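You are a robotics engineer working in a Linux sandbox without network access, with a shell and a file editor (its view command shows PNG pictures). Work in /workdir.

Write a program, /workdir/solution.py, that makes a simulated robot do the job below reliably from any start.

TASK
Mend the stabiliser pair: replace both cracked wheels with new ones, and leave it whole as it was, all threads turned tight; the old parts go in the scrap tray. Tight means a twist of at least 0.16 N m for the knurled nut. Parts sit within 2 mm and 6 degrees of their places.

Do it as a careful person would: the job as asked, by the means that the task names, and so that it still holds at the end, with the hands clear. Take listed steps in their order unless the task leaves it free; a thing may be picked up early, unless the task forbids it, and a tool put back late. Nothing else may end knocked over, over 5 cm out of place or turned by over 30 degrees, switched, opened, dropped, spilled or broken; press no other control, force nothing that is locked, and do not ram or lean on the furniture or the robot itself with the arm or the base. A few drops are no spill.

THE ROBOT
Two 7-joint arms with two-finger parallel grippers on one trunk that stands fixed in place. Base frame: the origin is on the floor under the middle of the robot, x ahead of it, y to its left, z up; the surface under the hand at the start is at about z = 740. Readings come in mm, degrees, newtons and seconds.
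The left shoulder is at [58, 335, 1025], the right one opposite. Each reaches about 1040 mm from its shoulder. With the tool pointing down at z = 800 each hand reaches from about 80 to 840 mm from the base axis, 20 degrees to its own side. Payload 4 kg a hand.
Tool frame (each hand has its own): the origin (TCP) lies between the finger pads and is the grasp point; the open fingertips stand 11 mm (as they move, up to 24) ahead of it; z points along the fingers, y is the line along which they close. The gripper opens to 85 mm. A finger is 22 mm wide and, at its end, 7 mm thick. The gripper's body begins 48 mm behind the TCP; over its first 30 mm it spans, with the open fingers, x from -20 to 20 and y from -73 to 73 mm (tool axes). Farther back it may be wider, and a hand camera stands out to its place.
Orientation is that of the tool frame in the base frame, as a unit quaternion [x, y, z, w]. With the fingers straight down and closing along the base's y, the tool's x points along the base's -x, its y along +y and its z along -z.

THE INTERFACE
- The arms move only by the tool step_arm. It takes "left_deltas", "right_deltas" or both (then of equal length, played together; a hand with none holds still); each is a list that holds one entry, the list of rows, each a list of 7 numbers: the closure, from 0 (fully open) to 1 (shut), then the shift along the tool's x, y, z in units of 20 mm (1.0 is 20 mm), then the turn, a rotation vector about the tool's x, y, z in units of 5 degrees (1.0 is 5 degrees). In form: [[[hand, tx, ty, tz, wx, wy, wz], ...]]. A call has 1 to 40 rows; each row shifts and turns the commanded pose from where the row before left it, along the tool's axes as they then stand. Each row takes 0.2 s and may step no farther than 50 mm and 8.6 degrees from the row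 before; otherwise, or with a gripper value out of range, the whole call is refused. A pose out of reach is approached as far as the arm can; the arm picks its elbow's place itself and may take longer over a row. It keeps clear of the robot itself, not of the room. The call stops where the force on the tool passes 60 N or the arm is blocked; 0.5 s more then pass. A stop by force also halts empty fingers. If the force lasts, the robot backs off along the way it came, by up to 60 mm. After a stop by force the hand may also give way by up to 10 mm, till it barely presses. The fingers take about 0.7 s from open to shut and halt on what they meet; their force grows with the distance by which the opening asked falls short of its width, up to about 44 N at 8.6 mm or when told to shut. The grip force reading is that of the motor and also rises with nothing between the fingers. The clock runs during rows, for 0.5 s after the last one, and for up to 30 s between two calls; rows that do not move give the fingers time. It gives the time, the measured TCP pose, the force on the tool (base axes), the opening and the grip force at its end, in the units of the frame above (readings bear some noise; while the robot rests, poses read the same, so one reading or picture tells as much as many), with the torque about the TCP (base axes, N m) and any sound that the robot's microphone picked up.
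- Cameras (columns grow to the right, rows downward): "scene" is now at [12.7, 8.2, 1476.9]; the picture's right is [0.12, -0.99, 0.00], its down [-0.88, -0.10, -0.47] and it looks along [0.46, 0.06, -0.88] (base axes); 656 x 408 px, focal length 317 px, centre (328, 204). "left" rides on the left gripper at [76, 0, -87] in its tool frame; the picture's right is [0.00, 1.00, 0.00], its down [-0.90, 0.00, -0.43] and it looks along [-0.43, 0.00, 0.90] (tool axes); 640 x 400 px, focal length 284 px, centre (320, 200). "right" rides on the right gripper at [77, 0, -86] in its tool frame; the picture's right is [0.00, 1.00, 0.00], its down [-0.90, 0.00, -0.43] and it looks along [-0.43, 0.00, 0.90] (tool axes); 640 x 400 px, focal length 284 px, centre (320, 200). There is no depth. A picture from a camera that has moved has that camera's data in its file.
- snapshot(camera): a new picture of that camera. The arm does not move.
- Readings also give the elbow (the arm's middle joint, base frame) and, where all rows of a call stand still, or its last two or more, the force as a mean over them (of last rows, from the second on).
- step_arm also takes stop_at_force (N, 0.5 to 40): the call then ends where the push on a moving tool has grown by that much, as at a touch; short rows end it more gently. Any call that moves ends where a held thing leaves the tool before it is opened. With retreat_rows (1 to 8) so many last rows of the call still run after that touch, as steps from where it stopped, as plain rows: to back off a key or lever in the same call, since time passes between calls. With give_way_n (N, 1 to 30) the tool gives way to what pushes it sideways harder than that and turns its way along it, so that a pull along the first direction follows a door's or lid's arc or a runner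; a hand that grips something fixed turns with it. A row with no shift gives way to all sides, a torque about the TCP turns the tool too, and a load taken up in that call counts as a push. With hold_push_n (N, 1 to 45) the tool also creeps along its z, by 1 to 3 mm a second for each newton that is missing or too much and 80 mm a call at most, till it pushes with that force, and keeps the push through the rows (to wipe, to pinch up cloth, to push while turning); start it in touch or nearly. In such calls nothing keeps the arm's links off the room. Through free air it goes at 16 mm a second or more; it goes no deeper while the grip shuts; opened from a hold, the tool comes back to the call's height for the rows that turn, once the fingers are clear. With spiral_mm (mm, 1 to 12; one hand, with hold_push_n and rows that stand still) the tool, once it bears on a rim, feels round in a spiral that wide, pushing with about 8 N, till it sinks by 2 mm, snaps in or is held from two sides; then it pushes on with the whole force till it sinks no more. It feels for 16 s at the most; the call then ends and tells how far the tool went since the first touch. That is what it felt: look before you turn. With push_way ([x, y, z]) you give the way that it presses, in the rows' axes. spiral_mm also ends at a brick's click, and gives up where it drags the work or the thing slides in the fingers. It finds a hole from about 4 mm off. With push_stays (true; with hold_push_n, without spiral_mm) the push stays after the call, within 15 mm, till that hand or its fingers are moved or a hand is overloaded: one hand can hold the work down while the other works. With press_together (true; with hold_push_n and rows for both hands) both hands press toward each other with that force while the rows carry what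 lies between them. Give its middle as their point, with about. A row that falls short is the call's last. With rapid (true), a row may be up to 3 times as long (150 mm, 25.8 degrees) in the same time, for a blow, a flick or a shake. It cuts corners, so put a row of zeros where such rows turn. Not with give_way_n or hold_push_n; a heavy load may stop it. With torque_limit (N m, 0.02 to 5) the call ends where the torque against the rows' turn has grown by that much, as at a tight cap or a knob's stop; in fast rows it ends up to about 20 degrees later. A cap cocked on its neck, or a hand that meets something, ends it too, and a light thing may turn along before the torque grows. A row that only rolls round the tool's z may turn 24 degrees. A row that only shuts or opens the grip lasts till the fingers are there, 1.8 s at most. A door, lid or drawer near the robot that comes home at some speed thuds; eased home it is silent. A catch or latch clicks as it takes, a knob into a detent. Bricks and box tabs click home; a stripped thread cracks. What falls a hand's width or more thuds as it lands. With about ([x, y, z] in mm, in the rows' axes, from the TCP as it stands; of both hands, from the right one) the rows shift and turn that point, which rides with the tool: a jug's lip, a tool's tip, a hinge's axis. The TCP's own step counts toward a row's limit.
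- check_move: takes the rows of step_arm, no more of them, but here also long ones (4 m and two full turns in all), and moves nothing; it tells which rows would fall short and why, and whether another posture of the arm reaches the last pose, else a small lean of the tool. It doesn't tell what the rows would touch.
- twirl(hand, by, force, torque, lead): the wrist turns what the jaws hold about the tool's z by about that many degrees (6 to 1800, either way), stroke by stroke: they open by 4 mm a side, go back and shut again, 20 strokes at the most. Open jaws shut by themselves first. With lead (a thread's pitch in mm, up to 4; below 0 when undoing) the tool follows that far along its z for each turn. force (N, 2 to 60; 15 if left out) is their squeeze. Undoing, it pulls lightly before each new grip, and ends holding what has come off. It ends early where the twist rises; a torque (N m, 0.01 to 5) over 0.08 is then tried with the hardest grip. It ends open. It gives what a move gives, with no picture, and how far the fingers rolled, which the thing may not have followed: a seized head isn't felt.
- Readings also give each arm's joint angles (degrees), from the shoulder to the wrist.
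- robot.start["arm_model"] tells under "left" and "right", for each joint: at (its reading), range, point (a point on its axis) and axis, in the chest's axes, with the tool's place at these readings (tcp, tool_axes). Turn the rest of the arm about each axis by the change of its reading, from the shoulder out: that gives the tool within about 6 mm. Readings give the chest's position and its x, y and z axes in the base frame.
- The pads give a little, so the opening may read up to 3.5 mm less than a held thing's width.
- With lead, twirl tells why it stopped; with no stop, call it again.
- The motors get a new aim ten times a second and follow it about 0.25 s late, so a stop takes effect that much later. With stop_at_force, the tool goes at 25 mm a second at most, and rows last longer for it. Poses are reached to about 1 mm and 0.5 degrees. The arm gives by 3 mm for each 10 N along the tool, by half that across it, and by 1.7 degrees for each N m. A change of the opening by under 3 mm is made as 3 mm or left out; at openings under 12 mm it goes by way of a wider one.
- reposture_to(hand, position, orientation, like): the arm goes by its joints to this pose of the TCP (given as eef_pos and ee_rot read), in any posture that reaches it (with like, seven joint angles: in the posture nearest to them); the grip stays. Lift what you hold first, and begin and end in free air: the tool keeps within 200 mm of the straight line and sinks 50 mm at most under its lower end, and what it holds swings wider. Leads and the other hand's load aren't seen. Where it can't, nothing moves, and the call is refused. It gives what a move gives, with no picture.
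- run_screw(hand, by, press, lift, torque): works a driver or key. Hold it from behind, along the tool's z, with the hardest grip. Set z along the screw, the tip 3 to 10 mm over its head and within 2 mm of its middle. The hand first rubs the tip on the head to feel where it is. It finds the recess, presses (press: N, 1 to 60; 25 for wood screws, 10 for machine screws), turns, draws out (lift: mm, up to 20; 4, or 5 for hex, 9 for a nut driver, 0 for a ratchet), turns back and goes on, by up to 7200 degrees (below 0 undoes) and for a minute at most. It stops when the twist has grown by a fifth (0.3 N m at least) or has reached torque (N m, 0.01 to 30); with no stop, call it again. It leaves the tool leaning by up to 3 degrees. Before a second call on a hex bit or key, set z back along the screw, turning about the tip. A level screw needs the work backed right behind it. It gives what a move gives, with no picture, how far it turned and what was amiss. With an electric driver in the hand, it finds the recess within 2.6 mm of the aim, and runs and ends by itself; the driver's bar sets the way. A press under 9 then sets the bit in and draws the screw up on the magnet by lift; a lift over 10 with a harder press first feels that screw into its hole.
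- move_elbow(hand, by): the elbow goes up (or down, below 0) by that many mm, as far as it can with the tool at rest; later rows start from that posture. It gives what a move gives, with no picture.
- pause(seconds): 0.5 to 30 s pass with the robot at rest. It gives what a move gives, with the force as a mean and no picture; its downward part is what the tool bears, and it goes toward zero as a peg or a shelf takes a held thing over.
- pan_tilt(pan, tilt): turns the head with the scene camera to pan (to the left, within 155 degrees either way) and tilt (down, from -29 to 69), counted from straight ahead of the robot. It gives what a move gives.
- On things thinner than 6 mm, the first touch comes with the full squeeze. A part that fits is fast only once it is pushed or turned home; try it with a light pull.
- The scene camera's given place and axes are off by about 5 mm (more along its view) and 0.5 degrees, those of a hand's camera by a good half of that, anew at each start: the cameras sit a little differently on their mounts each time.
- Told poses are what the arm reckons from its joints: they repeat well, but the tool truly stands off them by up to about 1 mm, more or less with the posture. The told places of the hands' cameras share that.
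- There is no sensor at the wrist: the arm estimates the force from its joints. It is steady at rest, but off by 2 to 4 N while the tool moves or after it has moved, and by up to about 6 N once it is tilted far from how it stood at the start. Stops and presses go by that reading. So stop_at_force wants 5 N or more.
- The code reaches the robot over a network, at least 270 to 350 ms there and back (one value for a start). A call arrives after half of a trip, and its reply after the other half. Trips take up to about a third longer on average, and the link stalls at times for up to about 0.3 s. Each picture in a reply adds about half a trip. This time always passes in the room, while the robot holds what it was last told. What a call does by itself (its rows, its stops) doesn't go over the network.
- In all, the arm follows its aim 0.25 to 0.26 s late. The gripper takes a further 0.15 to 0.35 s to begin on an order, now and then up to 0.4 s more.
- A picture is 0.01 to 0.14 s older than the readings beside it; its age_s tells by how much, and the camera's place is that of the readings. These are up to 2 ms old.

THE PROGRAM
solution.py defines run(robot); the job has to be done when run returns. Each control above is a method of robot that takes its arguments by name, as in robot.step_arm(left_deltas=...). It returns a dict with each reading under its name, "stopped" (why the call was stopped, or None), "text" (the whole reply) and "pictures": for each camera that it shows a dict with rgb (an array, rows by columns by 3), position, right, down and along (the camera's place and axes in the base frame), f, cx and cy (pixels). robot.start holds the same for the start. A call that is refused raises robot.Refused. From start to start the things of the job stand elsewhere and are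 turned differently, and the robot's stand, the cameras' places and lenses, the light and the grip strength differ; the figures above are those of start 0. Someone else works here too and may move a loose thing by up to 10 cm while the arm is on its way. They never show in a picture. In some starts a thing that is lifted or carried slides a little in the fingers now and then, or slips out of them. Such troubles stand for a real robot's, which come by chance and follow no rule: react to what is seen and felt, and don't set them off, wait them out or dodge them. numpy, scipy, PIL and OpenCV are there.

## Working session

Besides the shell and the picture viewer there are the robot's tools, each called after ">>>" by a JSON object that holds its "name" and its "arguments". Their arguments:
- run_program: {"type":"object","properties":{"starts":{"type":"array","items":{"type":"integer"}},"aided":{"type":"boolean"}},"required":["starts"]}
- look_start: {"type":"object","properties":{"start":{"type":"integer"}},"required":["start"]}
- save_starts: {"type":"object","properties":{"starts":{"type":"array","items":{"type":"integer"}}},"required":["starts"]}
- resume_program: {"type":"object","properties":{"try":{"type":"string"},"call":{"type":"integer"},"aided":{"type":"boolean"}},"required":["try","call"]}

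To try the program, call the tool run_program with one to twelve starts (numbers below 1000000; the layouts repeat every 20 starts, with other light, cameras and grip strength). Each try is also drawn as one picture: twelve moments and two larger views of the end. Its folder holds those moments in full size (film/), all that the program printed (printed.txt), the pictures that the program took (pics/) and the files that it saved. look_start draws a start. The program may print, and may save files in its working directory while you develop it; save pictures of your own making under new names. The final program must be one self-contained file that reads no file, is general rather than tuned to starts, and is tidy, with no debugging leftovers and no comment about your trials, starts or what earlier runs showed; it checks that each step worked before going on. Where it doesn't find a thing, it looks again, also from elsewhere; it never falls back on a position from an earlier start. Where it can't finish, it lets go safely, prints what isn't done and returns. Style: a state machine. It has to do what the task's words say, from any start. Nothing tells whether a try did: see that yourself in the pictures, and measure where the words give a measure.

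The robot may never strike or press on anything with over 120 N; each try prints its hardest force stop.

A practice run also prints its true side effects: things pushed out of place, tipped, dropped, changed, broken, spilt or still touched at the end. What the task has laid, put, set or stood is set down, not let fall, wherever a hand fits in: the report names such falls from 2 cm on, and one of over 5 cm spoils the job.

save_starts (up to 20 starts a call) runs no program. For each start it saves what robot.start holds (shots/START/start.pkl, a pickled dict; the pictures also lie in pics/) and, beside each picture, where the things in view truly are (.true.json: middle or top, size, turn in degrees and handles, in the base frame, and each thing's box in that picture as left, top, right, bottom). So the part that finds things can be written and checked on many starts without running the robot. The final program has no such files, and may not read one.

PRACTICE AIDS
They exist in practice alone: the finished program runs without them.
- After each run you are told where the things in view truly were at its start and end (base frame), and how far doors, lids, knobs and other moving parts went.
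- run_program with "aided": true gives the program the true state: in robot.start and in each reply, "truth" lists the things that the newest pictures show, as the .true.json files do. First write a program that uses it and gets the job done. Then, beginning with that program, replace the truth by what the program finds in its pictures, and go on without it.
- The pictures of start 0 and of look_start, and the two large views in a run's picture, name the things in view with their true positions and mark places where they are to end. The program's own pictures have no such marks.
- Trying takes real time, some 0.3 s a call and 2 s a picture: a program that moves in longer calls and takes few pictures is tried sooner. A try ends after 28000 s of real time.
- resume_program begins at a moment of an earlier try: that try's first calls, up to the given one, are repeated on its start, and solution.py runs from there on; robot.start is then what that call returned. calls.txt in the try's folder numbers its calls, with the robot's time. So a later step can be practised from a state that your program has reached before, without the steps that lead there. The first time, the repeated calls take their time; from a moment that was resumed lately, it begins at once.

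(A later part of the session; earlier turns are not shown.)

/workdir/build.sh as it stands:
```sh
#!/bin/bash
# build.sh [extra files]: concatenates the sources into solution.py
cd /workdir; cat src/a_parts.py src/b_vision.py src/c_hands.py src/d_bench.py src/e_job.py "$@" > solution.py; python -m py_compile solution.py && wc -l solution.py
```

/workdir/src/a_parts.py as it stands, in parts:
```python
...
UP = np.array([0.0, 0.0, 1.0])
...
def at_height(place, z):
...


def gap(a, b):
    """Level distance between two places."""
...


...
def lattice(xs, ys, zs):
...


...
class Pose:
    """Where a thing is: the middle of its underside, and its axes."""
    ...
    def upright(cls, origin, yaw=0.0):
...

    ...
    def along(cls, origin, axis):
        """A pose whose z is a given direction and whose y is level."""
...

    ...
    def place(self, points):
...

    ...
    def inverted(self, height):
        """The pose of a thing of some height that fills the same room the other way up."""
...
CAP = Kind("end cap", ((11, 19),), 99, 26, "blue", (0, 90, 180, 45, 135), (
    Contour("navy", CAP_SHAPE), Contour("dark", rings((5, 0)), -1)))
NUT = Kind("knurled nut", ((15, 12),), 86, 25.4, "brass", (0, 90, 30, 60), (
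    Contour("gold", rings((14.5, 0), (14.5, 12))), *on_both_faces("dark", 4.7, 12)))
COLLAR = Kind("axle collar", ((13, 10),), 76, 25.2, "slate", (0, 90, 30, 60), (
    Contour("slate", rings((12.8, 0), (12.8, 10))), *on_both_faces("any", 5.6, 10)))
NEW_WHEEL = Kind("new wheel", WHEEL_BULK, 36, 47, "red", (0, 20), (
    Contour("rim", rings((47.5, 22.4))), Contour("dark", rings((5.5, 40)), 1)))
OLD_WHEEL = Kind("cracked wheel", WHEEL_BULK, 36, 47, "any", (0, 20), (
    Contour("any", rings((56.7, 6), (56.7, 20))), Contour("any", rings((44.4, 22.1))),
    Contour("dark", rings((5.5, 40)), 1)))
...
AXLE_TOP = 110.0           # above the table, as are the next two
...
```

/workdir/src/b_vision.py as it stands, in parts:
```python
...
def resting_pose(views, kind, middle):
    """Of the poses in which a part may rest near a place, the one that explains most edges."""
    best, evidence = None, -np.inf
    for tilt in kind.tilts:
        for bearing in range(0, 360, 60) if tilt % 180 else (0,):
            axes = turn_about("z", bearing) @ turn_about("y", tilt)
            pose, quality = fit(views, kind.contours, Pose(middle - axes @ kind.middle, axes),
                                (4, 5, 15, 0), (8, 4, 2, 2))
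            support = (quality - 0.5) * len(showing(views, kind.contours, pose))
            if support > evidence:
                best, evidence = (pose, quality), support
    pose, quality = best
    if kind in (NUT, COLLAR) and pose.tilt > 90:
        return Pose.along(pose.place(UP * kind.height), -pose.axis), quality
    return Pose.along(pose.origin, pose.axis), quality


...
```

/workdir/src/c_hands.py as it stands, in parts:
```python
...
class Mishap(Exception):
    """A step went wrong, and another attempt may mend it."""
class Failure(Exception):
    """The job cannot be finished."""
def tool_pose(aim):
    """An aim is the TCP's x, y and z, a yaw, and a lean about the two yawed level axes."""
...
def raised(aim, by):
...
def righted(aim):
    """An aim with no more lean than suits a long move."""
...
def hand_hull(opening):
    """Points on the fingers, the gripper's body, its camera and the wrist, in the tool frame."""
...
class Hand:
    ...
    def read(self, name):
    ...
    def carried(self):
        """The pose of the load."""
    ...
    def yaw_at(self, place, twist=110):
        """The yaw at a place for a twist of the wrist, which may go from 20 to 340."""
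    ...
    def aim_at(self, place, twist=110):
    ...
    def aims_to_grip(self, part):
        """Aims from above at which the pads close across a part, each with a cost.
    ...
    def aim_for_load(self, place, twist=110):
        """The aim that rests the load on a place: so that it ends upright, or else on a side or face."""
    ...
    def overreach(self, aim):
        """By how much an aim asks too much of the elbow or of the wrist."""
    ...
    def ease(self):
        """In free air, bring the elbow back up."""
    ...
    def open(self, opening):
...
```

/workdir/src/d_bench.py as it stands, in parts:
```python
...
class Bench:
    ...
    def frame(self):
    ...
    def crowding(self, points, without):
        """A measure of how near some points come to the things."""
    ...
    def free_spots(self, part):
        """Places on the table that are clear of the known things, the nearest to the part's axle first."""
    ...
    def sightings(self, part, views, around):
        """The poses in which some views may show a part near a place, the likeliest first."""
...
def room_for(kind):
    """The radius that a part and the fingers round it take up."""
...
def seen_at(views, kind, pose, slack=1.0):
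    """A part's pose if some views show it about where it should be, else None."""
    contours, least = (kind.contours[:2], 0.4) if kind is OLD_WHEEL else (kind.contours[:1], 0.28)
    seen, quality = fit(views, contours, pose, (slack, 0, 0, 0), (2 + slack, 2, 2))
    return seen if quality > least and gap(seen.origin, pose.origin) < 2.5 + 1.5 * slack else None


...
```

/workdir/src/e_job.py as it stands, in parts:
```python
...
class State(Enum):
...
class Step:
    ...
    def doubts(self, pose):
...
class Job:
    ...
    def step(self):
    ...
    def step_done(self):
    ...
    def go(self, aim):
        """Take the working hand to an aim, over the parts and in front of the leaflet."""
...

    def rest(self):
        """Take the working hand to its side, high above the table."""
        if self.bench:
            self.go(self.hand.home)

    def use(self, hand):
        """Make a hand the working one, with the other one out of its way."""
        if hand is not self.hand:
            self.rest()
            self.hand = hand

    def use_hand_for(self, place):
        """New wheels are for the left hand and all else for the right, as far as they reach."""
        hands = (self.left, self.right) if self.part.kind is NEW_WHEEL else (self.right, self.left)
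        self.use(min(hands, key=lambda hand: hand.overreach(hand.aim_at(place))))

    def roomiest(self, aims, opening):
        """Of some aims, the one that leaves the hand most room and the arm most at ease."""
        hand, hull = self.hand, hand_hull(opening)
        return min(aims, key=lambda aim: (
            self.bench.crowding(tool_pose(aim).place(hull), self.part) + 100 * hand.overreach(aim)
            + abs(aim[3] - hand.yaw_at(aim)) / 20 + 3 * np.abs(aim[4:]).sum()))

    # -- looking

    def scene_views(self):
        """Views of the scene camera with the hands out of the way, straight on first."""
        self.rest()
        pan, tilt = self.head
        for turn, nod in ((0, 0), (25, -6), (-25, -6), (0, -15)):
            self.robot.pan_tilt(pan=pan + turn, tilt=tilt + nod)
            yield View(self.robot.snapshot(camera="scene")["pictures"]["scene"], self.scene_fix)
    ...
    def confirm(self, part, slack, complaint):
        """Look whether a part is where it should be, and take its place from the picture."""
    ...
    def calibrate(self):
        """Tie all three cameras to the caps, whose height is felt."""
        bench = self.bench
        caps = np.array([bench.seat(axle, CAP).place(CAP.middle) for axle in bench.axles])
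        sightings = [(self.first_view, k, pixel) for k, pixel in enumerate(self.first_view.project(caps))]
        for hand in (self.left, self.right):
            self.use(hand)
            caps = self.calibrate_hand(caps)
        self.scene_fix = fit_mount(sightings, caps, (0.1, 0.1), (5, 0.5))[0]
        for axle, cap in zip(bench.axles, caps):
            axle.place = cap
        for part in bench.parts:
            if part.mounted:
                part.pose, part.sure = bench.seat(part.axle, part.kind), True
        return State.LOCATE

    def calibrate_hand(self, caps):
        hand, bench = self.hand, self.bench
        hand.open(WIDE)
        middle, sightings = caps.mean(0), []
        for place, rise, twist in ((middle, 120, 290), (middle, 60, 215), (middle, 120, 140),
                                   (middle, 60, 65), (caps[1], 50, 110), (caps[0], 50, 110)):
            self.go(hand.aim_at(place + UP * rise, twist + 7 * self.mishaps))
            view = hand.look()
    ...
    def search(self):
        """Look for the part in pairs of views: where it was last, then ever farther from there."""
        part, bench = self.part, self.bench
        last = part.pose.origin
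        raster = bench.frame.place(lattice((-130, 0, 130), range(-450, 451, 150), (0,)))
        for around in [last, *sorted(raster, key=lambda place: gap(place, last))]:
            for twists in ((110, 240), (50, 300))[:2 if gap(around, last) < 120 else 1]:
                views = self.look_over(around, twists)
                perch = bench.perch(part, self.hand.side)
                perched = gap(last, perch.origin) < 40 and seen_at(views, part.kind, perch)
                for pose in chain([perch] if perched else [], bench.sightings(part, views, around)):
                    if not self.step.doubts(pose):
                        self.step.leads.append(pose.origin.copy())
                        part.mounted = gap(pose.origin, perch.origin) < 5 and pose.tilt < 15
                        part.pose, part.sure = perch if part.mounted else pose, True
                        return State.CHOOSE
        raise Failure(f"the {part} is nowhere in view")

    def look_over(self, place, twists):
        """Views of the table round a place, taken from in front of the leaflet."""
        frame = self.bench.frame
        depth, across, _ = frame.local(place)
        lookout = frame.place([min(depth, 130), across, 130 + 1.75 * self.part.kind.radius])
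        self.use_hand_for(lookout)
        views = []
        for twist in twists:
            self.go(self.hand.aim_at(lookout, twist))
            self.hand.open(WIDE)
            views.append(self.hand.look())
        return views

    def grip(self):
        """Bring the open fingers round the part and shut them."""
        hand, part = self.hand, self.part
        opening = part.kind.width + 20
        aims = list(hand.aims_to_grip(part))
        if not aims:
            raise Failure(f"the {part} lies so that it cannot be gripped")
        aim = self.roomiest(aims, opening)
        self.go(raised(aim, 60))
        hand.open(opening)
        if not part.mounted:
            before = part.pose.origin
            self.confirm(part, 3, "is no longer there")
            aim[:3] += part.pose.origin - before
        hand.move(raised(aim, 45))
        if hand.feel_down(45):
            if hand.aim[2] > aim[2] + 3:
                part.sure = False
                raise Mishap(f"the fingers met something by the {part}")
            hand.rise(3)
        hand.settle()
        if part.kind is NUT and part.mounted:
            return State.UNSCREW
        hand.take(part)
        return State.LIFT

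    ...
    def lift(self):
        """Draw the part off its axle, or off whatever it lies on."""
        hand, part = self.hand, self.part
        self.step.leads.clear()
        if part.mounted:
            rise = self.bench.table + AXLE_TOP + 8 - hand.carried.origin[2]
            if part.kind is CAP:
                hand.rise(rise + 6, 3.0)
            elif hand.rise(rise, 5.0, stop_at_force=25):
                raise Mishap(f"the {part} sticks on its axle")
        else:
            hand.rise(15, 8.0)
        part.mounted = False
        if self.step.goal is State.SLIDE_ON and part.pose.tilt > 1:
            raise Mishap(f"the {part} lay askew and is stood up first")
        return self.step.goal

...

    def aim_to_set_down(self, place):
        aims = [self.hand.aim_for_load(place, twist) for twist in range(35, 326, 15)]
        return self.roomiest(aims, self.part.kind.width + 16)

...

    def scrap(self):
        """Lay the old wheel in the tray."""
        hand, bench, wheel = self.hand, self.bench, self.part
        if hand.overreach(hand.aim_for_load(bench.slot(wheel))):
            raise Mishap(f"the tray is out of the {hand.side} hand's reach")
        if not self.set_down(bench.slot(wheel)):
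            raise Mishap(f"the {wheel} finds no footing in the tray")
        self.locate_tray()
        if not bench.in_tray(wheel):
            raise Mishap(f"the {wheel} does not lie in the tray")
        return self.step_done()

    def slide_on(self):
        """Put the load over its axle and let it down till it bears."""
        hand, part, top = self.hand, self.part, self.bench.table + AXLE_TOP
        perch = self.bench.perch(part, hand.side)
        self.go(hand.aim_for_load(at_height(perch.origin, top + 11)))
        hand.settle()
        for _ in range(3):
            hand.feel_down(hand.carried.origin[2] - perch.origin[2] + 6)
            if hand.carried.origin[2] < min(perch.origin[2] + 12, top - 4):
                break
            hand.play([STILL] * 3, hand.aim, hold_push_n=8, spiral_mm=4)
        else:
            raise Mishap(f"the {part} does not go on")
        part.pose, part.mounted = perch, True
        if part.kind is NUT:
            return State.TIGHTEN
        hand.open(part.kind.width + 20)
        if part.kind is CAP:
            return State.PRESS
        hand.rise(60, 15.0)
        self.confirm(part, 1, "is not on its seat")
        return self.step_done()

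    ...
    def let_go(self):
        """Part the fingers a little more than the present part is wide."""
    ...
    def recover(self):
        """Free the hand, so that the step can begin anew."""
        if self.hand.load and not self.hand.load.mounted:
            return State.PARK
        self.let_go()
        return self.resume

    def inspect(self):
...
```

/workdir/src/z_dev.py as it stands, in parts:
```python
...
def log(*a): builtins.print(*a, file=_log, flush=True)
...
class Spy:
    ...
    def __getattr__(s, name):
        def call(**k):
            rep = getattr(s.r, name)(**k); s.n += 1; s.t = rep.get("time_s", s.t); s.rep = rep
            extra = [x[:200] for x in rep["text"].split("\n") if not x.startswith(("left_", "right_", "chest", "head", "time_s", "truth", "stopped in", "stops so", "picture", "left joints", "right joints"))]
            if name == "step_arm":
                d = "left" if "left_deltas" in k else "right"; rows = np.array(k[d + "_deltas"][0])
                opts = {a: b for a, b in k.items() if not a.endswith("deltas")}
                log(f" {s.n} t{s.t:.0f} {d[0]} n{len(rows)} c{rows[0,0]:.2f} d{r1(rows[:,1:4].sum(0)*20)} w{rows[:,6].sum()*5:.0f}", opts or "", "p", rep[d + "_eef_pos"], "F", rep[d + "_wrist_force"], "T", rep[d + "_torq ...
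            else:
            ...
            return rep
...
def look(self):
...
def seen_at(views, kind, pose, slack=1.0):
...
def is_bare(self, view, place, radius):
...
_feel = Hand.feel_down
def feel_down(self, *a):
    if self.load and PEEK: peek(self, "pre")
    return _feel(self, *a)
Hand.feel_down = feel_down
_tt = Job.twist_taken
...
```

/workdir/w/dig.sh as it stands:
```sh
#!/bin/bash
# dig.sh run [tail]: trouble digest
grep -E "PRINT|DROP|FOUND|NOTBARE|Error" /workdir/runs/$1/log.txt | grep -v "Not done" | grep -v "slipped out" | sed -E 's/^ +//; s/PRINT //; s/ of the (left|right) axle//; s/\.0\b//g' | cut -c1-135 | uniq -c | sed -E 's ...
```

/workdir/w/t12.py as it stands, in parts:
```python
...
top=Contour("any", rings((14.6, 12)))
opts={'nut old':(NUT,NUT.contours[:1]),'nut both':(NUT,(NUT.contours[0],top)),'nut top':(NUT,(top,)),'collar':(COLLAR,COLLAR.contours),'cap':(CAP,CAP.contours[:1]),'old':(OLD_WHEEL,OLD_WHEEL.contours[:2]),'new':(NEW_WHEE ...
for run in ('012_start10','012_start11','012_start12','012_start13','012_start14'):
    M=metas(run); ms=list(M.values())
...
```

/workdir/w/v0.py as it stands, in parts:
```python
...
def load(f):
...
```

```bash
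cd /workdir && python - <<'E'
def sub(path, old, new):
    s=open(path).read(); assert s.count(old)==1,(path,old[:60],s.count(old)); open(path,'w').write(s.replace(old,new))
def between(path,a,b,new):
    s=open(path).read(); i=s.index(a); j=s.index(b,i); open(path,'w').write(s[:i]+new+s[j:])
v='src/b_vision.py'
sub(v,'''        return Pose.along(pose.place(UP * kind.height), -pose.axis), quality
    return''','''        pose = pose.inverted(kind.height)
    return''')
e='src/e_job.py'
between(e,"    def rest(self):","    def use(self, hand):",'''    def rest(self):
        """Take the working hand to its side, high above the table."""
        if self.bench:
            self.go(self.hand.home)
            if self.hand.contorted:
                self.hand.ease()

''')
between(e,"    def use_hand_for","    # -- looking",'''    def use_hand_for(self, place):
        """Use the hand on the side where the part comes from or goes to, as far as it reaches."""
        part = self.part
        left_first = part.kind is NEW_WHEEL or part.kind is not OLD_WHEEL and part.axle.name == "left"
        hands = (self.left, self.right) if left_first else (self.right, self.left)
        self.use(min(hands, key=lambda hand: hand.overreach(hand.aim_at(place))))

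    def unease(self, aim, opening):
        """A measure of how little room an aim leaves the hand, and how much it asks of the arm."""
        hand = self.hand
        return (self.bench.crowding(tool_pose(aim).place(hand_hull(opening)), self.part)
                + 100 * hand.overreach(aim) + abs(aim[3] - hand.yaw_at(aim)) / 20 + 3 * np.abs(aim[4:]).sum())

''')
sub(e,'''        """Look for the part in pairs of views: where it was last, then ever farther from there."""
        part, bench = self.part, self.bench
        last = part.pose.origin
        raster = bench.frame.place(lattice((-130, 0, 130), range(-450, 451, 150), (0,)))
        for around in [last, *sorted(raster, key=lambda place: gap(place, last))]:
            for twists in ((110, 240), (50, 300))[:2 if gap(around, last) < 120 else 1]:
                views = self.look_over(around, twists)
                perch = bench.perch(part, self.hand.side)
                perched = gap(last, perch.origin) < 40 and seen_at(views, part.kind, perch)
                for pose in chain([perch] if perched else [], bench.sightings(part, views, around)):
                    if not self.step.doubts(pose):
                        self.step.leads.append(pose.origin.copy())
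                        part.mounted = gap(pose.origin, perch.origin) < 5 and pose.tilt < 15
                        part.pose, part.sure = perch if part.mounted else pose, True
                        return State.CHOOSE
        raise Failure(f"the {part} is nowhere in view")

    def look_over(self, place, twists):
        """Views of the table round a place, taken from in front of the leaflet."""''','''        """Look for the part where it was last, then ever farther from there."""
        part, bench, last = self.part, self.bench, self.part.pose
        raster = bench.frame.place(lattice((-130, 0, 130), range(-450, 451, 150), (0,)))
        for around in [last.origin, *sorted(raster, key=lambda place: gap(place, last.origin))]:
            views = self.look_over(around)
            perch = bench.perch(part, self.hand.side)
            perched = gap(last.origin, perch.origin) < 40 and seen_at(views, part.kind, perch)
            for pose in chain([perch] if perched else [], bench.sightings(part, views, around)):
                if not self.step.doubts(pose):
                    self.step.leads.append(pose.origin.copy())
                    if part.kind is NUT and last.tilt > 80 and pose.axis @ last.axis < 0:
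                        pose = pose.inverted(NUT.height)      # both its faces look alike
                    part.mounted = gap(pose.origin, perch.origin) < 5 and pose.tilt < 15
                    part.pose, part.sure = perch if part.mounted else pose, True
                    return State.CHOOSE
        raise Failure(f"the {part} is nowhere in view")

    def look_over(self, place):
        """Views of the table round a place from three sides, taken from in front of the leaflet."""''')
sub(e,"        for twist in twists:\n","        for twist in (60, 180, 300):\n")
sub(e,'''        aims = list(hand.aims_to_grip(part))
        if not aims:
            raise Failure(f"the {part} lies so that it cannot be gripped")
        aim = self.roomiest(aims, opening)
''','''        choices = [(cost + self.unease(aim, opening), aim) for aim, cost in hand.aims_to_grip(part)]
        if not choices:
            part.sure = False
            raise Mishap(f"the {part} lies so that it cannot be gripped")
        aim = min(choices, key=lambda choice: choice[0])[1]
''')
between(e,'''        if part.mounted:
            rise = self.bench.table''','''        else:
            hand.rise(15, 8.0)''','''        if part.mounted:
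            clear = self.bench.table + AXLE_TOP + 8
            if part.kind is CAP:
                hand.rise(clear + 6 - hand.carried.origin[2], 3.0)
                if hand.carried.origin[2] < clear:
                    hand.rise(9, 3.0)
            else:
                hand.rise(clear - hand.carried.origin[2], 5.0, stop_at_force=25)
            if hand.carried.origin[2] < clear - 5:
                raise Mishap(f"the {part} sticks on its axle")
''')
between(e,"    def aim_to_set_down","    def scrap(self)",'''    def way_down(self, place):
        """The best aim for putting the load on a place, and its unease."""
        aims = [self.hand.aim_for_load(place, twist) for twist in range(35, 326, 15)]
        return min(((aim, self.unease(aim, self.part.kind.width + 16)) for aim in aims),
                   key=lambda choice: choice[1])

    def set_down(self, place):
        """Put the load on a place and let go of it. False if it met no footing there."""
        hand, part = self.hand, self.part
        aim, _ = self.way_down(place)
        self.go(raised(aim, 42))
        if not hand.feel_down(50) or hand.aim[2] > aim[2] + 12:
            return False
        part.pose = hand.carried
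        part.sure = part.pose.tilt < 4
        hand.open(part.kind.width + 16)
        hand.rise(60, 15.0)
        if part.sure:
            part.pose = Pose.upright(at_height(part.pose.origin, place[2]))
            self.confirm(part, 5, "does not stand where it was put")
        return True

    def parking_places(self):
        """Free places on the table for the load, the handiest first."""
        hand = self.hand
        places = [place for place in self.bench.free_spots(self.part)
                  if not hand.overreach(hand.aim_at(place + UP * self.part.kind.grip))]
        if hand.carried.tilt > 1:
            return sorted(places[:120:4], key=lambda place: self.way_down(place)[1] + gap(place, places[0]) / 5)
        return places

    def park(self):
        """Put the load on a free piece of the table."""
        for looks_left in (2, 1, 0):
            places = self.parking_places()
            if not places:
                raise Failure("there is no room on the table")
            self.go(righted(raised(self.way_down(places[0])[0], self.CARRY)))
            if not looks_left or self.bench.is_bare(self.hand.look(), places[0], room_for(self.part.kind)):
                if self.set_down(places[0]):
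                    return self.step_done() if self.step.goal is State.PARK else State.CHOOSE
            self.bench.unfit.append(places[0])
        raise Mishap(f"the {self.part} finds no footing on the table")

''')
sub(e,'''        part.pose, part.mounted = perch, True
        if part.kind is NUT:
''','''        if part.kind is NUT and hand.carried.origin[2] < perch.origin[2] - 4.5:
            hand.grasp = hand.grasp.inverted(NUT.height)
            hand.rise(30, 5.0)
            raise Mishap(f"the {part} does not take the thread this way up")
        part.pose, part.mounted = perch, True
        if part.kind is NUT:
''')
sub(e,'''        if self.hand.load and not self.hand.load.mounted:
            return State.PARK
        self.let_go()
        return self.resume
''','''        holding = self.hand.load and not self.hand.load.mounted
        if not holding:
            self.let_go()
        if self.hand.contorted:
            self.rest()
        return State.PARK if holding else self.resume
''')
z='src/z_dev.py'
sub(z,'''"q7", rep[d + "_joint angles"][6]''','''"q", [round(x) for x in rep[d + "_joint angles"]]''')
E
grep -n "roomiest\|aim_to_set_down" src/*.py; ./build.sh src/z_dev.py
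```

```text
1505 solution.py
```

```bash
cd /workdir && sed -i 's/pose.axis @ last.axis < 0:/pose.axis @ last.axis < -0.5:/' src/e_job.py && python - <<'E'
s=open('w/t12.py').read()
s=s.replace("opts={'nut old':(NUT,NUT.contours[:1]),'nut both':(NUT,(NUT.contours[0],top)),'nut top':(NUT,(top,)),'collar':(COLLAR,COLLAR.contours),","opts={'nut':(NUT,NUT.contours[:1]),'collar':(COLLAR,COLLAR.contours[:1]),")
s=s.replace("for run in ('012_start10','012_start11','012_start12','012_start13','012_start14'):","for run in ('011_start3','011_start4','011_start5','011_start6','011_start7','011_start8','012_start10','012_start11','012_start12','012_start13','012_start14'):")
open('w/t12.py','w').write(s)
E
timeout 560 python w/t12.py
```

```text
('cap', 'axle', False) 69 [0.   0.13 0.19 0.31 0.4 ]
('cap', 'axle', True) 42 [0.77 0.86 0.95 0.98 1.  ]
('cap', 'table', True) 36 [0.94 0.95 1.   1.   1.  ]
('cap', 'table(other part there)', False) 66 [0.   0.   0.17 0.26 0.56]
('collar', 'axle', False) 28 [0.   0.01 0.02 0.06 0.08]
('collar', 'axle', True) 28 [0.56 0.67 0.8  0.84 0.89]
('collar', 'table', True) 32 [0.61 0.73 0.98 1.   1.  ]
('collar', 'table(other part there)', False) 83 [0.   0.   0.05 0.41 0.49]
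('new', 'axle', False) 30 [0.   0.   0.   0.   0.06]
('new', 'axle', True) 81 [0.73 0.91 0.98 1.   1.  ]
('new', 'table', True) 33 [0.7  0.78 1.   1.   1.  ]
('new', 'table(other part there)', False) 46 [0.   0.   0.   0.02 0.03]
('nut', 'axle', False) 56 [0.   0.   0.1  0.19 0.21]
('nut', 'axle', True) 13 [0.5  0.58 0.88 0.93 0.95]
('nut', 'table', True) 26 [0.78 0.82 0.91 0.97 0.98]
('nut', 'table(other part there)', False) 66 [0.   0.   0.06 0.21 0.95]
('old', 'axle', False) 81 [0.52 0.66 0.84 0.95 0.98]
('old', 'axle', True) 30 [0.88 0.89 0.93 0.97 0.97]
('old', 'table', True) 23 [0.77 0.87 0.93 0.97 0.97]
('old', 'table(other part there)', False) 64 [0.   0.   0.03 0.94 0.99]
```

```bash
cd /workdir && python - <<'E'
def sub(path, old, new):
    s=open(path).read(); assert s.count(old)==1,(path,old[:60],s.count(old)); open(path,'w').write(s.replace(old,new))
sub('src/d_bench.py','''    contours, least = (kind.contours[:2], 0.4) if kind is OLD_WHEEL else (kind.contours[:1], 0.28)
''','''    contours, least = kind.contours[:2 if kind is OLD_WHEEL else 1], 0.55 if kind is CAP else 0.35
''')
sub('src/z_dev.py','''    return _feel(self, *a)
''','''    r = _feel(self, *a)
    if self.load and JOB.state == "slide_on": log("    SLID", self.load.kind.name, r, round(self.carried.origin[2] - JOB.bench.perch(self.load, self.side).origin[2], 1))
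    return r
''')
E
./build.sh src/z_dev.py
```

```text
1507 solution.py
```

>>> {"name": "run_program", "arguments": {"starts": [9,20,22,30,35,37], "aided": true}}

```text
start 9: the program ran to its end; ended at 1608 s after 725 calls; force stops 0; side effects: none; picture: runs/015_start9/film.png
truly, at the start (base frame, mm): new red wheel middle [502.0, 398.0, 760.0], turned 91.0 degrees; axle collar middle [595.0, 85.0, 821.0], turned -90.0 degrees; new red wheel middle [701.0, 314.0, 760.0], turned 113.0 degrees; axle collar middle [595.0, -85.0, 821.0], turned -90.0 degrees; knurled nut middle [595.0, 85.0, 832.0], turned -90.0 degrees; end cap middle [595.0, 85.0, 848.0], turned -90.0 degrees; knurled nut middle [595.0, -85.0, 832.0], turned -90.0 degrees; end cap middle [595.0, -85.0, 848.0], turned -90.0 degrees; cracked wheel middle [595.0, 85.0, 796.0], turned -90.0 degrees; cracked wheel middle [595.0, -85.0, 796.0], turned -90.0 degrees; scrap tray top [582.0, -329.0, 744.0], turned -75.0 degrees; scrap tray middle [582.0, -329.0, 758.0], turned -75.0 degrees
truly, at the end (base frame, mm): new red wheel middle [595.0, -85.0, 796.0], turned 43.0 degrees; axle collar middle [594.0, 85.0, 821.0], turned -76.0 degrees; new red wheel middle [595.0, 84.0, 796.0], turned 93.0 degrees; knurled nut middle [595.0, 85.0, 832.0], turned -131.0 degrees; end cap middle [595.0, 85.0, 848.0], turned 105.0 degrees; knurled nut middle [595.0, -85.0, 832.0], turned 1.0 degrees; end cap middle [595.0, -85.0, 848.0], turned 89.0 degrees; cracked wheel middle [522.0, -347.0, 764.0], turned -127.0 degrees; cracked wheel middle [650.0, -311.0, 764.0], turned -108.0 degrees; scrap tray top [582.0, -329.0, 744.0], turned -75.0 degrees; scrap tray middle [582.0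, -329.0, 758.0], turned -75.0 degrees
end t 1607.6 calls 725 left 0

start 20: the program ran to its end; ended at 1687 s after 804 calls; force stops 0; side effects: none; picture: runs/015_start20/film.png
truly, at the start (base frame, mm): new red wheel middle [298.0, 306.0, 760.0], turned -97.0 degrees; axle collar middle [395.0, 135.0, 821.0], turned -90.0 degrees; new red wheel middle [433.0, 492.0, 760.0], turned -118.0 degrees; knurled nut middle [395.0, 135.0, 832.0], turned -90.0 degrees; end cap middle [395.0, 135.0, 848.0], turned -90.0 degrees; knurled nut middle [395.0, -35.0, 832.0], turned -90.0 degrees; end cap middle [395.0, -35.0, 848.0], turned -90.0 degrees; cracked wheel middle [395.0, 135.0, 796.0], turned -90.0 degrees; cracked wheel middle [395.0, -35.0, 796.0], turned -90.0 degrees; scrap tray top [432.0, -317.0, 744.0], turned -93.0 degrees; scrap tray middle [432.0, -317.0, 758.0], turned -93.0 degrees; leaflet middle [713.0, 147.0, 873.0], turned -90.0 degrees
truly, at the end (base frame, mm): new red wheel middle [395.0, 135.0, 796.0], turned -108.0 degrees; axle collar middle [395.0, 135.0, 821.0], turned -47.0 degrees; new red wheel middle [395.0, -35.0, 796.0], turned 169.0 degrees; knurled nut middle [395.0, 135.0, 832.0], turned -123.0 degrees; end cap middle [395.0, 135.0, 848.0], turned -48.0 degrees; knurled nut middle [395.0, -35.0, 832.0], turned 6.0 degrees; end cap middle [395.0, -35.0, 848.0], turned -76.0 degrees; cracked wheel middle [366.0, -313.0, 764.0], turned -137.0 degrees; cracked wheel middle [501.0, -319.0, 764.0], turned -123.0 degrees; scrap tray top [432.0, -317.0, 744.0], turned -93.0 degrees; scrap tray middle [432.0, -317.0, 758.0], turned -93.0 degrees
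end t 1686.6 calls 804 left 0

start 22: the program ran to its end; ended at 1754 s after 830 calls; force stops 0; side effects: none; picture: runs/015_start22/film.png
truly, at the start (base frame, mm): new red wheel middle [371.0, 270.0, 760.0], turned 176.0 degrees; axle collar middle [495.0, 85.0, 821.0], turned -90.0 degrees; new red wheel middle [608.0, 271.0, 760.0], turned 60.0 degrees; axle collar middle [495.0, -85.0, 821.0], turned -90.0 degrees; knurled nut middle [495.0, 85.0, 832.0], turned -90.0 degrees; end cap middle [495.0, 85.0, 848.0], turned -90.0 degrees; knurled nut middle [495.0, -85.0, 832.0], turned -90.0 degrees; end cap middle [495.0, -85.0, 848.0], turned -90.0 degrees; cracked wheel middle [495.0, 85.0, 796.0], turned -90.0 degrees; cracked wheel middle [495.0, -85.0, 796.0], turned -90.0 degrees; scrap tray top [515.0, -302.0, 744.0], turned -78.0 degrees; scrap tray middle [515.0, -302.0, 758.0], turned -78.0 degrees; leaflet middle [843.0, -1.0, 873.0], turned -80.0 degrees
truly, at the end (base frame, mm): new red wheel middle [495.0, 85.0, 796.0], turned 152.0 degrees; axle collar middle [495.0, 85.0, 821.0], turned -80.0 degrees; new red wheel middle [495.0, -85.0, 796.0], turned 21.0 degrees; knurled nut middle [495.0, 85.0, 832.0], turned -126.0 degrees; end cap middle [495.0, 85.0, 848.0], turned -82.0 degrees; knurled nut middle [495.0, -85.0, 832.0], turned 0.0 degrees; end cap middle [495.0, -85.0, 848.0], turned -93.0 degrees; cracked wheel middle [453.0, -313.0, 764.0], turned -138.0 degrees; cracked wheel middle [581.0, -283.0, 764.0], turned -120.0 degrees; scrap tray top [515.0, -302.0, 744.0], turned -78.0 degrees; scrap tray middle [515.0, -302.0, 758.0], turned -78.0 degrees
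end t 1753.4 calls 830 left 0

start 30: the program ran to its end; ended at 1886 s after 867 calls; force stops 0; side effects: none; picture: runs/015_start30/film.png
truly, at the start (base frame, mm): new red wheel middle [374.0, 376.0, 760.0], turned 44.0 degrees; axle collar middle [445.0, 85.0, 821.0], turned -90.0 degrees; new red wheel middle [563.0, 301.0, 760.0], turned -7.0 degrees; axle collar middle [445.0, -85.0, 821.0], turned -90.0 degrees; knurled nut middle [445.0, 85.0, 832.0], turned -90.0 degrees; end cap middle [445.0, 85.0, 848.0], turned -90.0 degrees; knurled nut middle [445.0, -85.0, 832.0], turned -90.0 degrees; end cap middle [445.0, -85.0, 848.0], turned -90.0 degrees; cracked wheel middle [445.0, 85.0, 796.0], turned -90.0 degrees; cracked wheel middle [445.0, -85.0, 796.0], turned -90.0 degrees; scrap tray top [577.0, -328.0, 744.0], turned -90.0 degrees; scrap tray middle [577.0, -328.0, 758.0], turned -90.0 degrees; leaflet middle [753.0, 145.0, 873.0], turned -91.0 degrees
truly, at the end (base frame, mm): new red wheel middle [445.0, 85.0, 796.0], turned 1.0 degrees; axle collar middle [445.0, 85.0, 821.0], turned -144.0 degrees; new red wheel middle [445.0, -85.0, 796.0], turned -49.0 degrees; knurled nut middle [445.0, 85.0, 832.0], turned -145.0 degrees; end cap middle [445.0, 85.0, 848.0], turned -147.0 degrees; knurled nut middle [445.0, -85.0, 832.0], turned 14.0 degrees; end cap middle [445.0, -85.0, 848.0], turned -92.0 degrees; cracked wheel middle [511.0, -325.0, 764.0], turned -140.0 degrees; cracked wheel middle [647.0, -326.0, 764.0], turned 41.0 degrees; scrap tray top [577.0, -328.0, 744.0], turned -90.0 degrees; scrap tray middle [577.0, -328.0, 758.0], turned -90.0 degrees
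end t 1885.6 calls 867 left 0

start 35: the program ran to its end; ended at 1582 s after 680 calls; force stops 0; side effects: none; picture: runs/015_start35/film.png
truly, at the start (base frame, mm): new red wheel middle [279.0, 217.0, 760.0], turned 117.0 degrees; axle collar middle [395.0, 35.0, 821.0], turned -90.0 degrees; new red wheel middle [477.0, 307.0, 760.0], turned -49.0 degrees; knurled nut middle [395.0, 35.0, 832.0], turned -90.0 degrees; end cap middle [395.0, 35.0, 848.0], turned -90.0 degrees; knurled nut middle [395.0, -135.0, 832.0], turned -90.0 degrees; end cap middle [395.0, -135.0, 848.0], turned -90.0 degrees; cracked wheel middle [395.0, 35.0, 796.0], turned -90.0 degrees; cracked wheel middle [395.0, -135.0, 796.0], turned -90.0 degrees; scrap tray top [452.0, -357.0, 744.0], turned -103.0 degrees; leaflet middle [747.0, 77.0, 873.0], turned -85.0 degrees; scrap tray middle [452.0, -357.0, 758.0], turned -103.0 degrees
truly, at the end (base frame, mm): new red wheel middle [395.0, 34.0, 796.0], turned 99.0 degrees; axle collar middle [396.0, 35.0, 821.0], turned -81.0 degrees; new red wheel middle [395.0, -135.0, 796.0], turned -98.0 degrees; knurled nut middle [395.0, 35.0, 832.0], turned -114.0 degrees; end cap middle [395.0, 35.0, 848.0], turned -89.0 degrees; knurled nut middle [395.0, -135.0, 832.0], turned 12.0 degrees; end cap middle [395.0, -135.0, 848.0], turned -98.0 degrees; cracked wheel middle [389.0, -343.0, 764.0], turned -143.0 degrees; cracked wheel middle [520.0, -372.0, 764.0], turned -130.0 degrees; scrap tray top [452.0, -357.0, 744.0], turned -103.0 degrees; scrap tray middle [452.0, -357.0, 758.0], turned -103.0 degrees
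end t 1581.4 calls 680 left 0

start 37: the program ran to its end; ended at 1726 s after 822 calls; force stops 0; side effects: none; picture: runs/015_start37/film.png
truly, at the start (base frame, mm): new red wheel middle [516.0, 308.0, 760.0], turned -127.0 degrees; axle collar middle [445.0, 135.0, 821.0], turned -90.0 degrees; new red wheel middle [517.0, 497.0, 760.0], turned -160.0 degrees; axle collar middle [445.0, -35.0, 821.0], turned -90.0 degrees; knurled nut middle [445.0, 135.0, 832.0], turned -90.0 degrees; end cap middle [445.0, 135.0, 848.0], turned -90.0 degrees; knurled nut middle [445.0, -35.0, 832.0], turned -90.0 degrees; end cap middle [445.0, -35.0, 848.0], turned -90.0 degrees; cracked wheel middle [445.0, 135.0, 796.0], turned -90.0 degrees; cracked wheel middle [445.0, -35.0, 796.0], turned -90.0 degrees; scrap tray top [483.0, -331.0, 744.0], turned -72.0 degrees; leaflet middle [777.0, 97.0, 873.0], turned -93.0 degrees; scrap tray middle [483.0, -331.0, 758.0], turned -72.0 degrees
truly, at the end (base frame, mm): new red wheel middle [445.0, 135.0, 796.0], turned -149.0 degrees; axle collar middle [445.0, 135.0, 821.0], turned -135.0 degrees; new red wheel middle [445.0, -35.0, 796.0], turned 131.0 degrees; knurled nut middle [445.0, 135.0, 832.0], turned -121.0 degrees; end cap middle [445.0, 135.0, 848.0], turned -129.0 degrees; knurled nut middle [445.0, -35.0, 832.0], turned 10.0 degrees; end cap middle [445.0, -35.0, 848.0], turned -83.0 degrees; cracked wheel middle [422.0, -351.0, 764.0], turned -144.0 degrees; cracked wheel middle [547.0, -310.0, 764.0], turned -123.0 degrees; scrap tray top [483.0, -331.0, 744.0], turned -72.0 degrees; scrap tray middle [483.0, -331.0, 758.0], turned -72.0 degrees
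end t 1725.5 calls 822 left 0
```

```bash
cd /workdir && for s in 9 20 22 30 35 37; do echo "--- $s"; w/dig.sh 015_start$s 14; grep -c "slipped out" runs/015_start$s/log.txt; done; python w/stat.py 015; grep -h SLID runs/015_start*/log.txt | sed 's/ *SLID //' | sort | awk '{k=$1" "$2" "$3; a[k]=a[k]" "$4} END{for(k in a) print k":"a[k]}'; grep -c reposture runs/015_start*/log.txt
```

```text
--- 9
FOUND new wheel  at [502, 397.9, 759.8] tilt 0 TRUE off [0, 0.1, 0.2] tilt 0
FOUND new wheel  at [700.4, 313.5, 759.8] tilt 0 TRUE off [0.6, 0.5, 0.2] tilt 0
Grip: the fingers missed the new wheel.
FOUND new wheel  at [612, 307.5, 759.8] tilt 0 TRUE off [0, 0.5, 0.2] tilt 0
0
--- 20
FOUND new wheel  at [433.2, 492.9, 763.1] tilt 0 TRUE off [-0.2, -0.9, -3.1] tilt 0
FOUND new wheel  at [298.1, 306.7, 759.5] tilt 0 TRUE off [-0.1, -0.7, 0.5] tilt 0
0
--- 22
FOUND new wheel  at [607.5, 270.5, 762.5] tilt 0 TRUE off [0.5, 0.5, -2.5] tilt 0
FOUND new wheel  at [371.4, 270.1, 759.5] tilt 0 TRUE off [-0.4, -0.1, 0.5] tilt 0
Grip: the fingers missed the axle collar.
FOUND axle collar  at [402.5, -107.6, 744.5] tilt 0 TRUE off [-0.5, 0.6, 0.5] tilt 0
0
--- 30
FOUND new wheel  at [562.9, 300.9, 759.6] tilt 0 TRUE off [0.1, 0.1, 0.4] tilt 0
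FOUND new wheel  at [539.9, 284.2, 759.6] tilt 0 TRUE off [0.1, -0.2, 0.4] tilt 0
FOUND new wheel  at [374, 376.1, 759.6] tilt 0 TRUE off [-0, -0.1, 0.4] tilt 0
Grip: the knurled nut is no longer there.
FOUND knurled nut  at [323.9, -10, 745.6] tilt 0 TRUE off [0.1, 0, 0.4] tilt 0
1
--- 35
FOUND new wheel  at [477.2, 306.2, 759.5] tilt 0 TRUE off [-0.2, 0.8, 0.5] tilt 0
FOUND new wheel  at [279.2, 216.8, 759.5] tilt 0 TRUE off [-0.2, 0.2, 0.5] tilt 0
0
--- 37
FOUND new wheel  at [516.8, 496, 759.4] tilt 0 TRUE off [0.2, 1, 0.6] tilt 0
FOUND new wheel  at [515.5, 307.1, 759.4] tilt 0 TRUE off [0.5, 0.9, 0.6] tilt 0
Grip: the fingers missed the knurled nut.
FOUND knurled nut  at [261.5, -46.7, 745.4] tilt 0 TRUE off [-0.5, 1.7, 0.6] tilt 0
0
('grip', 'axle collar') 13 q [0.78 0.87 0.91] med 1.0 shift 0.4 err 1.2 | no: []
('grip', 'end cap') 12 q [0.94 0.95 0.95] med 0.98 shift 0.6 err 2.2 | no: []
('grip', 'knurled nut') 13 q [0.89 0.89 0.89] med 0.97 shift 0.4 err 2.1 | no: [0.]
('grip', 'new wheel') 14 q [0.58 1.   1.  ] med 1.0 shift 2.1 err 1.9 | no: []
('inspect', 'cracked wheel') 12 q [0.92 0.92 0.93] med 0.945 shift 0.7 err 1.2 | no: []
('inspect', 'end cap') 12 q [0.94 0.94 0.95] med 0.985 shift 1.3 err 1.8 | no: []
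('park', 'axle collar') 12 q [0.75 0.91 0.92] med 0.99 shift 1.1 err 1.1 | no: []
('park', 'end cap') 12 q [0.94 0.94 0.95] med 0.97 shift 1.3 err 1.8 | no: []
('park', 'knurled nut') 12 q [0.84 0.89 0.91] med 0.97 shift 2.1 err 1.8 | no: []
('scrap', 'cracked wheel') 12 q [0.88 0.9  0.91] med 0.945 shift 1.2 err 1.1 | no: []
('slide_on', 'axle collar') 12 q [0.8  0.81 0.82] med 0.85 shift 1.5 err 1.5 | no: []
('slide_on', 'new wheel') 12 q [0.56 0.64 0.64] med 1.0 shift 1.0 err 1.7 | no: []
held end cap 26 [1.7 1.3 1.4 1. ]
held knurled nut 25 [2.4 1.  1.8 1. ]
held axle collar 24 [1.9 1.4 2.5 1. ]
held cracked wheel 12 [1.5 1.  1.2 1. ]
held new wheel 12 [2.3 0.6 2.4 0. ]
twist [(-0.08, 88.9), (-0.08, 93.5), (-0.06, 95.0), (-0.05, 88.1), (-0.04, 93.8), (-0.02, 89.3), (-0.02, 93.9), (-0.02, 94.2), (-0.01, 89.9), (-0.01, 91.7), (-0.01, 94.3), (0.01, 89.5), (0.01, 90.7), (0.01, 91.9), (0.02, 89.0), (0.02, 93.0), (0.02, 94.8), (0.03, 88.6), (0.04, 90.9), (0.05, 92.2), (0.05, 94.9), (0.06, 88.7), (0.06, 89.9), (0.06, 91.1), (0.07, 89.8), (0.1, 87.9), (0.14, 92.0), (0.19, 91.7), (0.22, 86.4), (0.23, 86.0), (0.24, 86.0), (0.24, 86.4), (0.25, 86.4), (0.25, 87.9), (0.26, 86.0), (0.26, 86.0), (0.28, 88.0), (0.28, 88.3), (0.29, 86.0), (0.3, 86.4), (0.32, 86.0), (0.32, 87.0), (0.32, 87.9), (0.33, 86.4), (0.33, 87.0), (0.33, 87.0), (0.35, 86.0), (0.35, 86.0), (0.36, 86.4), (0.36, 88.0), (0.38, 88.3), (0.39, 87.0)]
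{'pop': 12, 'snap': 12, 'thud': 1}
new wheel True: -0.0 -0.1 -0.3 -0.3 -0.3 -0.4 0.1 0.1 0.1 0.2 3.0 3.8
end cap True: -0.0 -0.0 -0.1 -0.1 -0.1 -0.1 0.0 0.0 0.1 0.1 0.1 0.2 9.5 9.5
axle collar True: -0.0 -0.1 0.0 0.1 0.1 0.2 0.2 0.2 5.9 6.0 6.2 9.1
knurled nut True: -0.6 0.2 0.3 0.3 0.4 0.5 0.5 0.5 0.5 0.5 0.7 0.7 13.8
== SLIDE_ON fit: the the the the the the the the the the the the the the the the the the the the the the the the the the the the the the the the the the the the the the the the the the the the the the the the the
runs/015_start20/log.txt:0
runs/015_start22/log.txt:0
runs/015_start30/log.txt:0
runs/015_start35/log.txt:0
runs/015_start37/log.txt:0
runs/015_start9/log.txt:0
```

View /workdir/runs/015_start30/film.png

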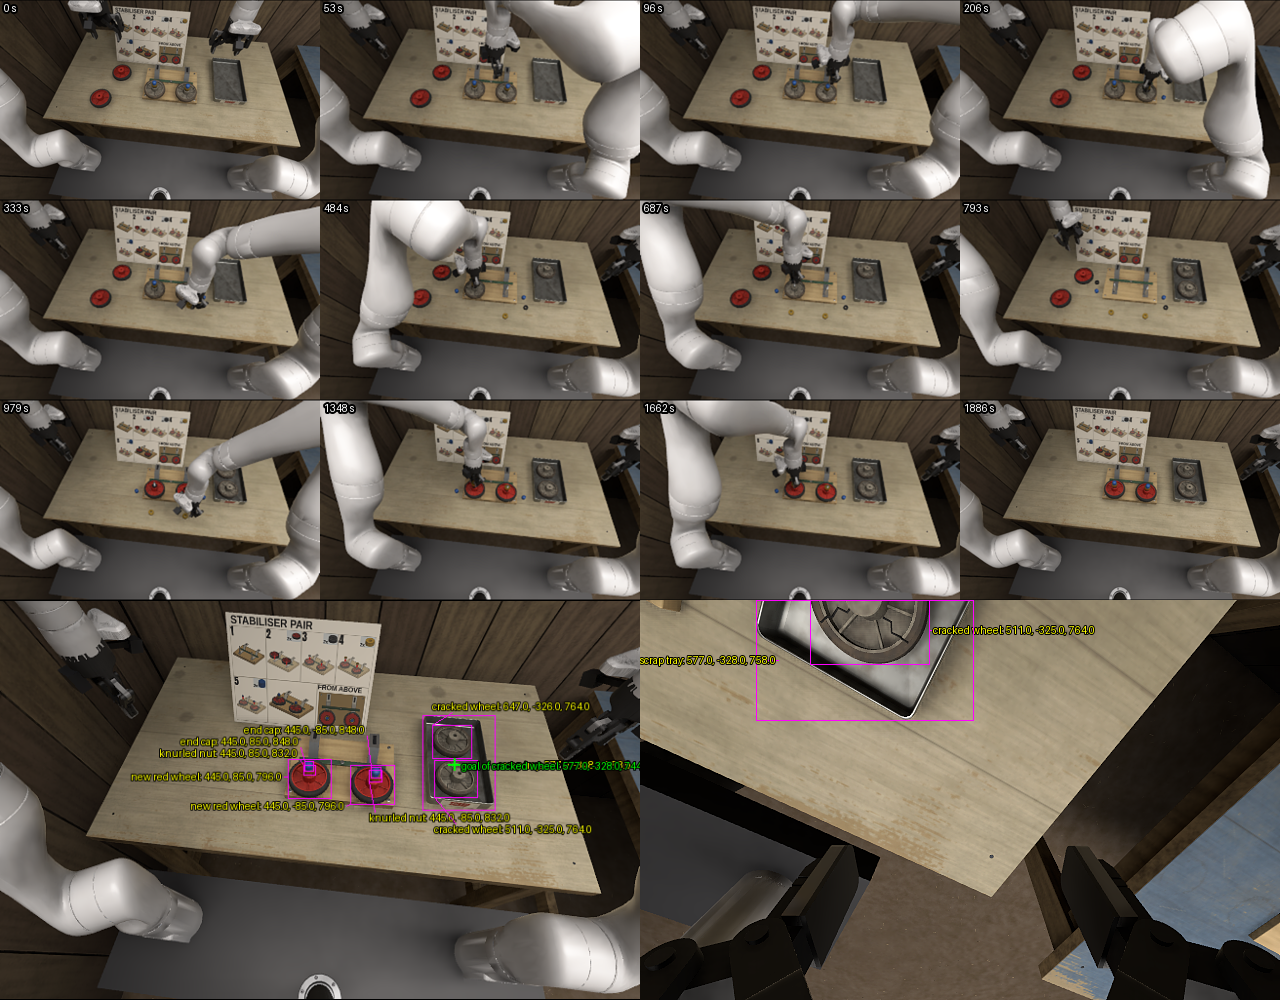

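```bash
cd /workdir && grep -h -B1 -A5 -E "SLID axle collar True [569]" runs/015_start*/log.txt | cut -c1-190 | grep -v snapshot | head -40; echo; grep -B8 -A3 "slipped out" runs/015_start30/log.txt | cut -c1-230
```

```text
 384 t872 l n18 c1.00 d[-0.2, 0.0, 51.0] w0 {'stop_at_force': 7.0} p [395.7, 135.1, 846.5] F [-0.5, 1.2, 2.0] T -0.03 o 25.5 q [4, 32, -35, 113, 26, 43, 45] the force on the tool changed by 
    SLID axle collar True 5.9
 385 t874 l n1 c0.46 d[0.0, 0.0, 0.0] w0  p [395.7, 135.0, 846.6] F [-0.7, 0.9, 1.1] T -0.04 o 46.4 q [4, 32, -35, 113, 26, 43, 45]  
 386 t876 l n4 c0.46 d[0.3, 0.0, -60.0] w0  p [395.4, 134.9, 907.3] F [-0.1, 0.0, -3.5] T -0.23 o 46.4 q [1, 26, -40, 109, 20, 52, 50]  
    SEEN slide_on axle collar True q 0.87 shift [0.7, 1.3] at [396.3, 135.8, 820.5] tilt 0 TRUE off [-1.3, -0.8, 0.5] tilt 0
== CHOOSE fit the knurled nut of the right axle t 875.5
--
 400 t941 l n17 c1.00 d[-0.2, 0.0, 50.5] w0 {'stop_at_force': 7.0} p [494.6, 84.8, 846.3] F [-2.4, 1.9, 3.0] T 0.17 o 25.9 q [9, 43, -34, 91, 27, 55, 48] the force on the tool changed by 
    SLID axle collar True 6.2
 401 t943 l n1 c0.46 d[0.0, 0.0, 0.0] w0  p [494.6, 84.8, 846.3] F [-2.4, 1.4, 2.2] T 0.16 o 46.3 q [9, 43, -34, 91, 27, 55, 48]  
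 402 t944 l n4 c0.46 d[0.3, 0.0, -60.0] w0  p [495.2, 84.6, 906.0] F [-2.5, 1.0, 1.4] T 0.02 o 46.3 q [8, 38, -36, 87, 24, 63, 51]  
    SEEN slide_on axle collar True q 0.9 shift [-0.1, 0.7] at [494.9, 85.2, 820.5] tilt 0 TRUE off [0.1, -0.2, 0.5] tilt 0
== CHOOSE fit the knurled nut of the right axle t 944.5
--
 380 t929 r n17 c1.00 d[0.1, 0.0, 50.9] w0 {'stop_at_force': 7.0} p [445.5, -85.3, 850.0] F [-0.6, 1.6, -0.8] T -0.09 o 25.6 q [29, 33, -6, 101, 5, 46, 66] the force on the tool changed by 
    SLID axle collar True 9.1
 381 t930 r n1 c0.46 d[0.0, 0.0, 0.0] w0  p [445.5, -85.3, 850.0] F [-0.6, 1.9, -1.2] T -0.09 o 46.4 q [29, 33, -6, 101, 5, 46, 66]  
 382 t932 r n4 c0.46 d[-0.2, 0.0, -60.0] w0  p [445.2, -85.5, 910.4] F [-0.4, 1.4, -0.6] T 0.0 o 46.4 q [28, 28, -7, 96, 4, 56, 66]  
    SEEN slide_on axle collar True q 0.81 shift [0.2, -0.1] at [445.8, -86.1, 820.6] tilt 0 TRUE off [-0.8, 1.1, 0.4] tilt 0
== CHOOSE fit the axle collar of the left axle t 932.1
--
 361 t855 r n18 c1.00 d[-0.2, 0.0, 51.6] w0 {'stop_at_force': 7.0} p [444.9, -36.2, 846.6] F [-1.4, -0.7, 2.4] T 0.18 o 25.5 q [34, 36, -4, 95, 3, 48, 68] the force on the tool changed by 
    SLID axle collar True 6.0
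 362 t856 r n1 c0.46 d[0.0, 0.0, 0.0] w0  p [444.9, -36.2, 846.6] F [-1.7, -0.2, 2.1] T 0.18 o 46.5 q [34, 36, -4, 95, 3, 48, 68]  
 363 t858 r n4 c0.46 d[0.3, 0.0, -60.0] w0  p [445.2, -35.5, 906.6] F [-1.6, -1.2, 2.1] T 0.0 o 46.5 q [34, 32, -5, 91, 3, 58, 68]  
    SEEN slide_on axle collar True q 0.82 shift [0.2, -0.1] at [445.2, -36.4, 820.4] tilt 0 TRUE off [-0.2, 1.4, 0.6] tilt 0
== CHOOSE fit the axle collar of the left axle t 858.0

 307 t779 l n1 c0.34 d[0.1, -0.3, 15.0] w0  p [562.7, 302.0, 830.6] F [-1.2, -0.6, 1.3] T -0.2 o 56.5 q [-7, 41, -16, 91, 14, 50, 60]  
 308 t783 l n15 c0.34 d[0.0, 0.0, 45.0] w0 {'stop_at_force': 7.0} p [562.3, 303.0, 785.9] F [-1.0, -0.4, 0.0] T -0.04 o 56.5 q [-6, 45, -15, 93, 16, 44, 59]  
 309 t784 l n1 c0.34 d[2.3, -0.3, -0.7] w0  p [563.8, 300.6, 786.6] F [-1.3, -0.4, -0.6] T -0.11 o 56.5 q [-6, 45, -15, 93, 15, 44, 59]  
 310 t786 l n1 c1.00 d[0.0, 0.0, 0.0] w0  p [563.7, 300.8, 786.8] F [-1.7, -0.5, 0.4] T -0.19 o 36.0 q [-6, 45, -15, 93, 15, 44, 59]  
== LIFT fit the new wheel of the right axle t 786.3
 311 t788 l n2 c1.00 d[0.0, 0.0, -15.0] w0  p [563.6, 299.9, 801.5] F [-1.2, 0.2, -2.2] T -0.33 o 36.0 q [-6, 44, -15, 92, 15, 46, 59]  
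== SLIDE_ON fit the new wheel of the right axle t 787.6
 312 t790 l n3 c1.00 d[0.0, 0.0, -113.0] w0  p [563.7, 300.8, 915.3] F [-2.4, 0.1, 0.0] T -0.09 o 0.0 q [-8, 35, -18, 85, 12, 62, 62] the held thing left the tool; th ['heard: thud']
PRINT Slide_on: the new wheel slipped out of the fingers.
== RECOVER fit the new wheel of the right axle t 789.5
 313 t791 l n1 c0.39 d[0.0, 0.0, 0.0] w0  p [563.7, 300.9, 915.2] F [-2.5, 0.0, 0.1] T -0.07 o 51.8 q [-8, 35, -18, 85, 12, 62, 62]  
== CHOOSE fit the new wheel of the right axle t 791.3
```

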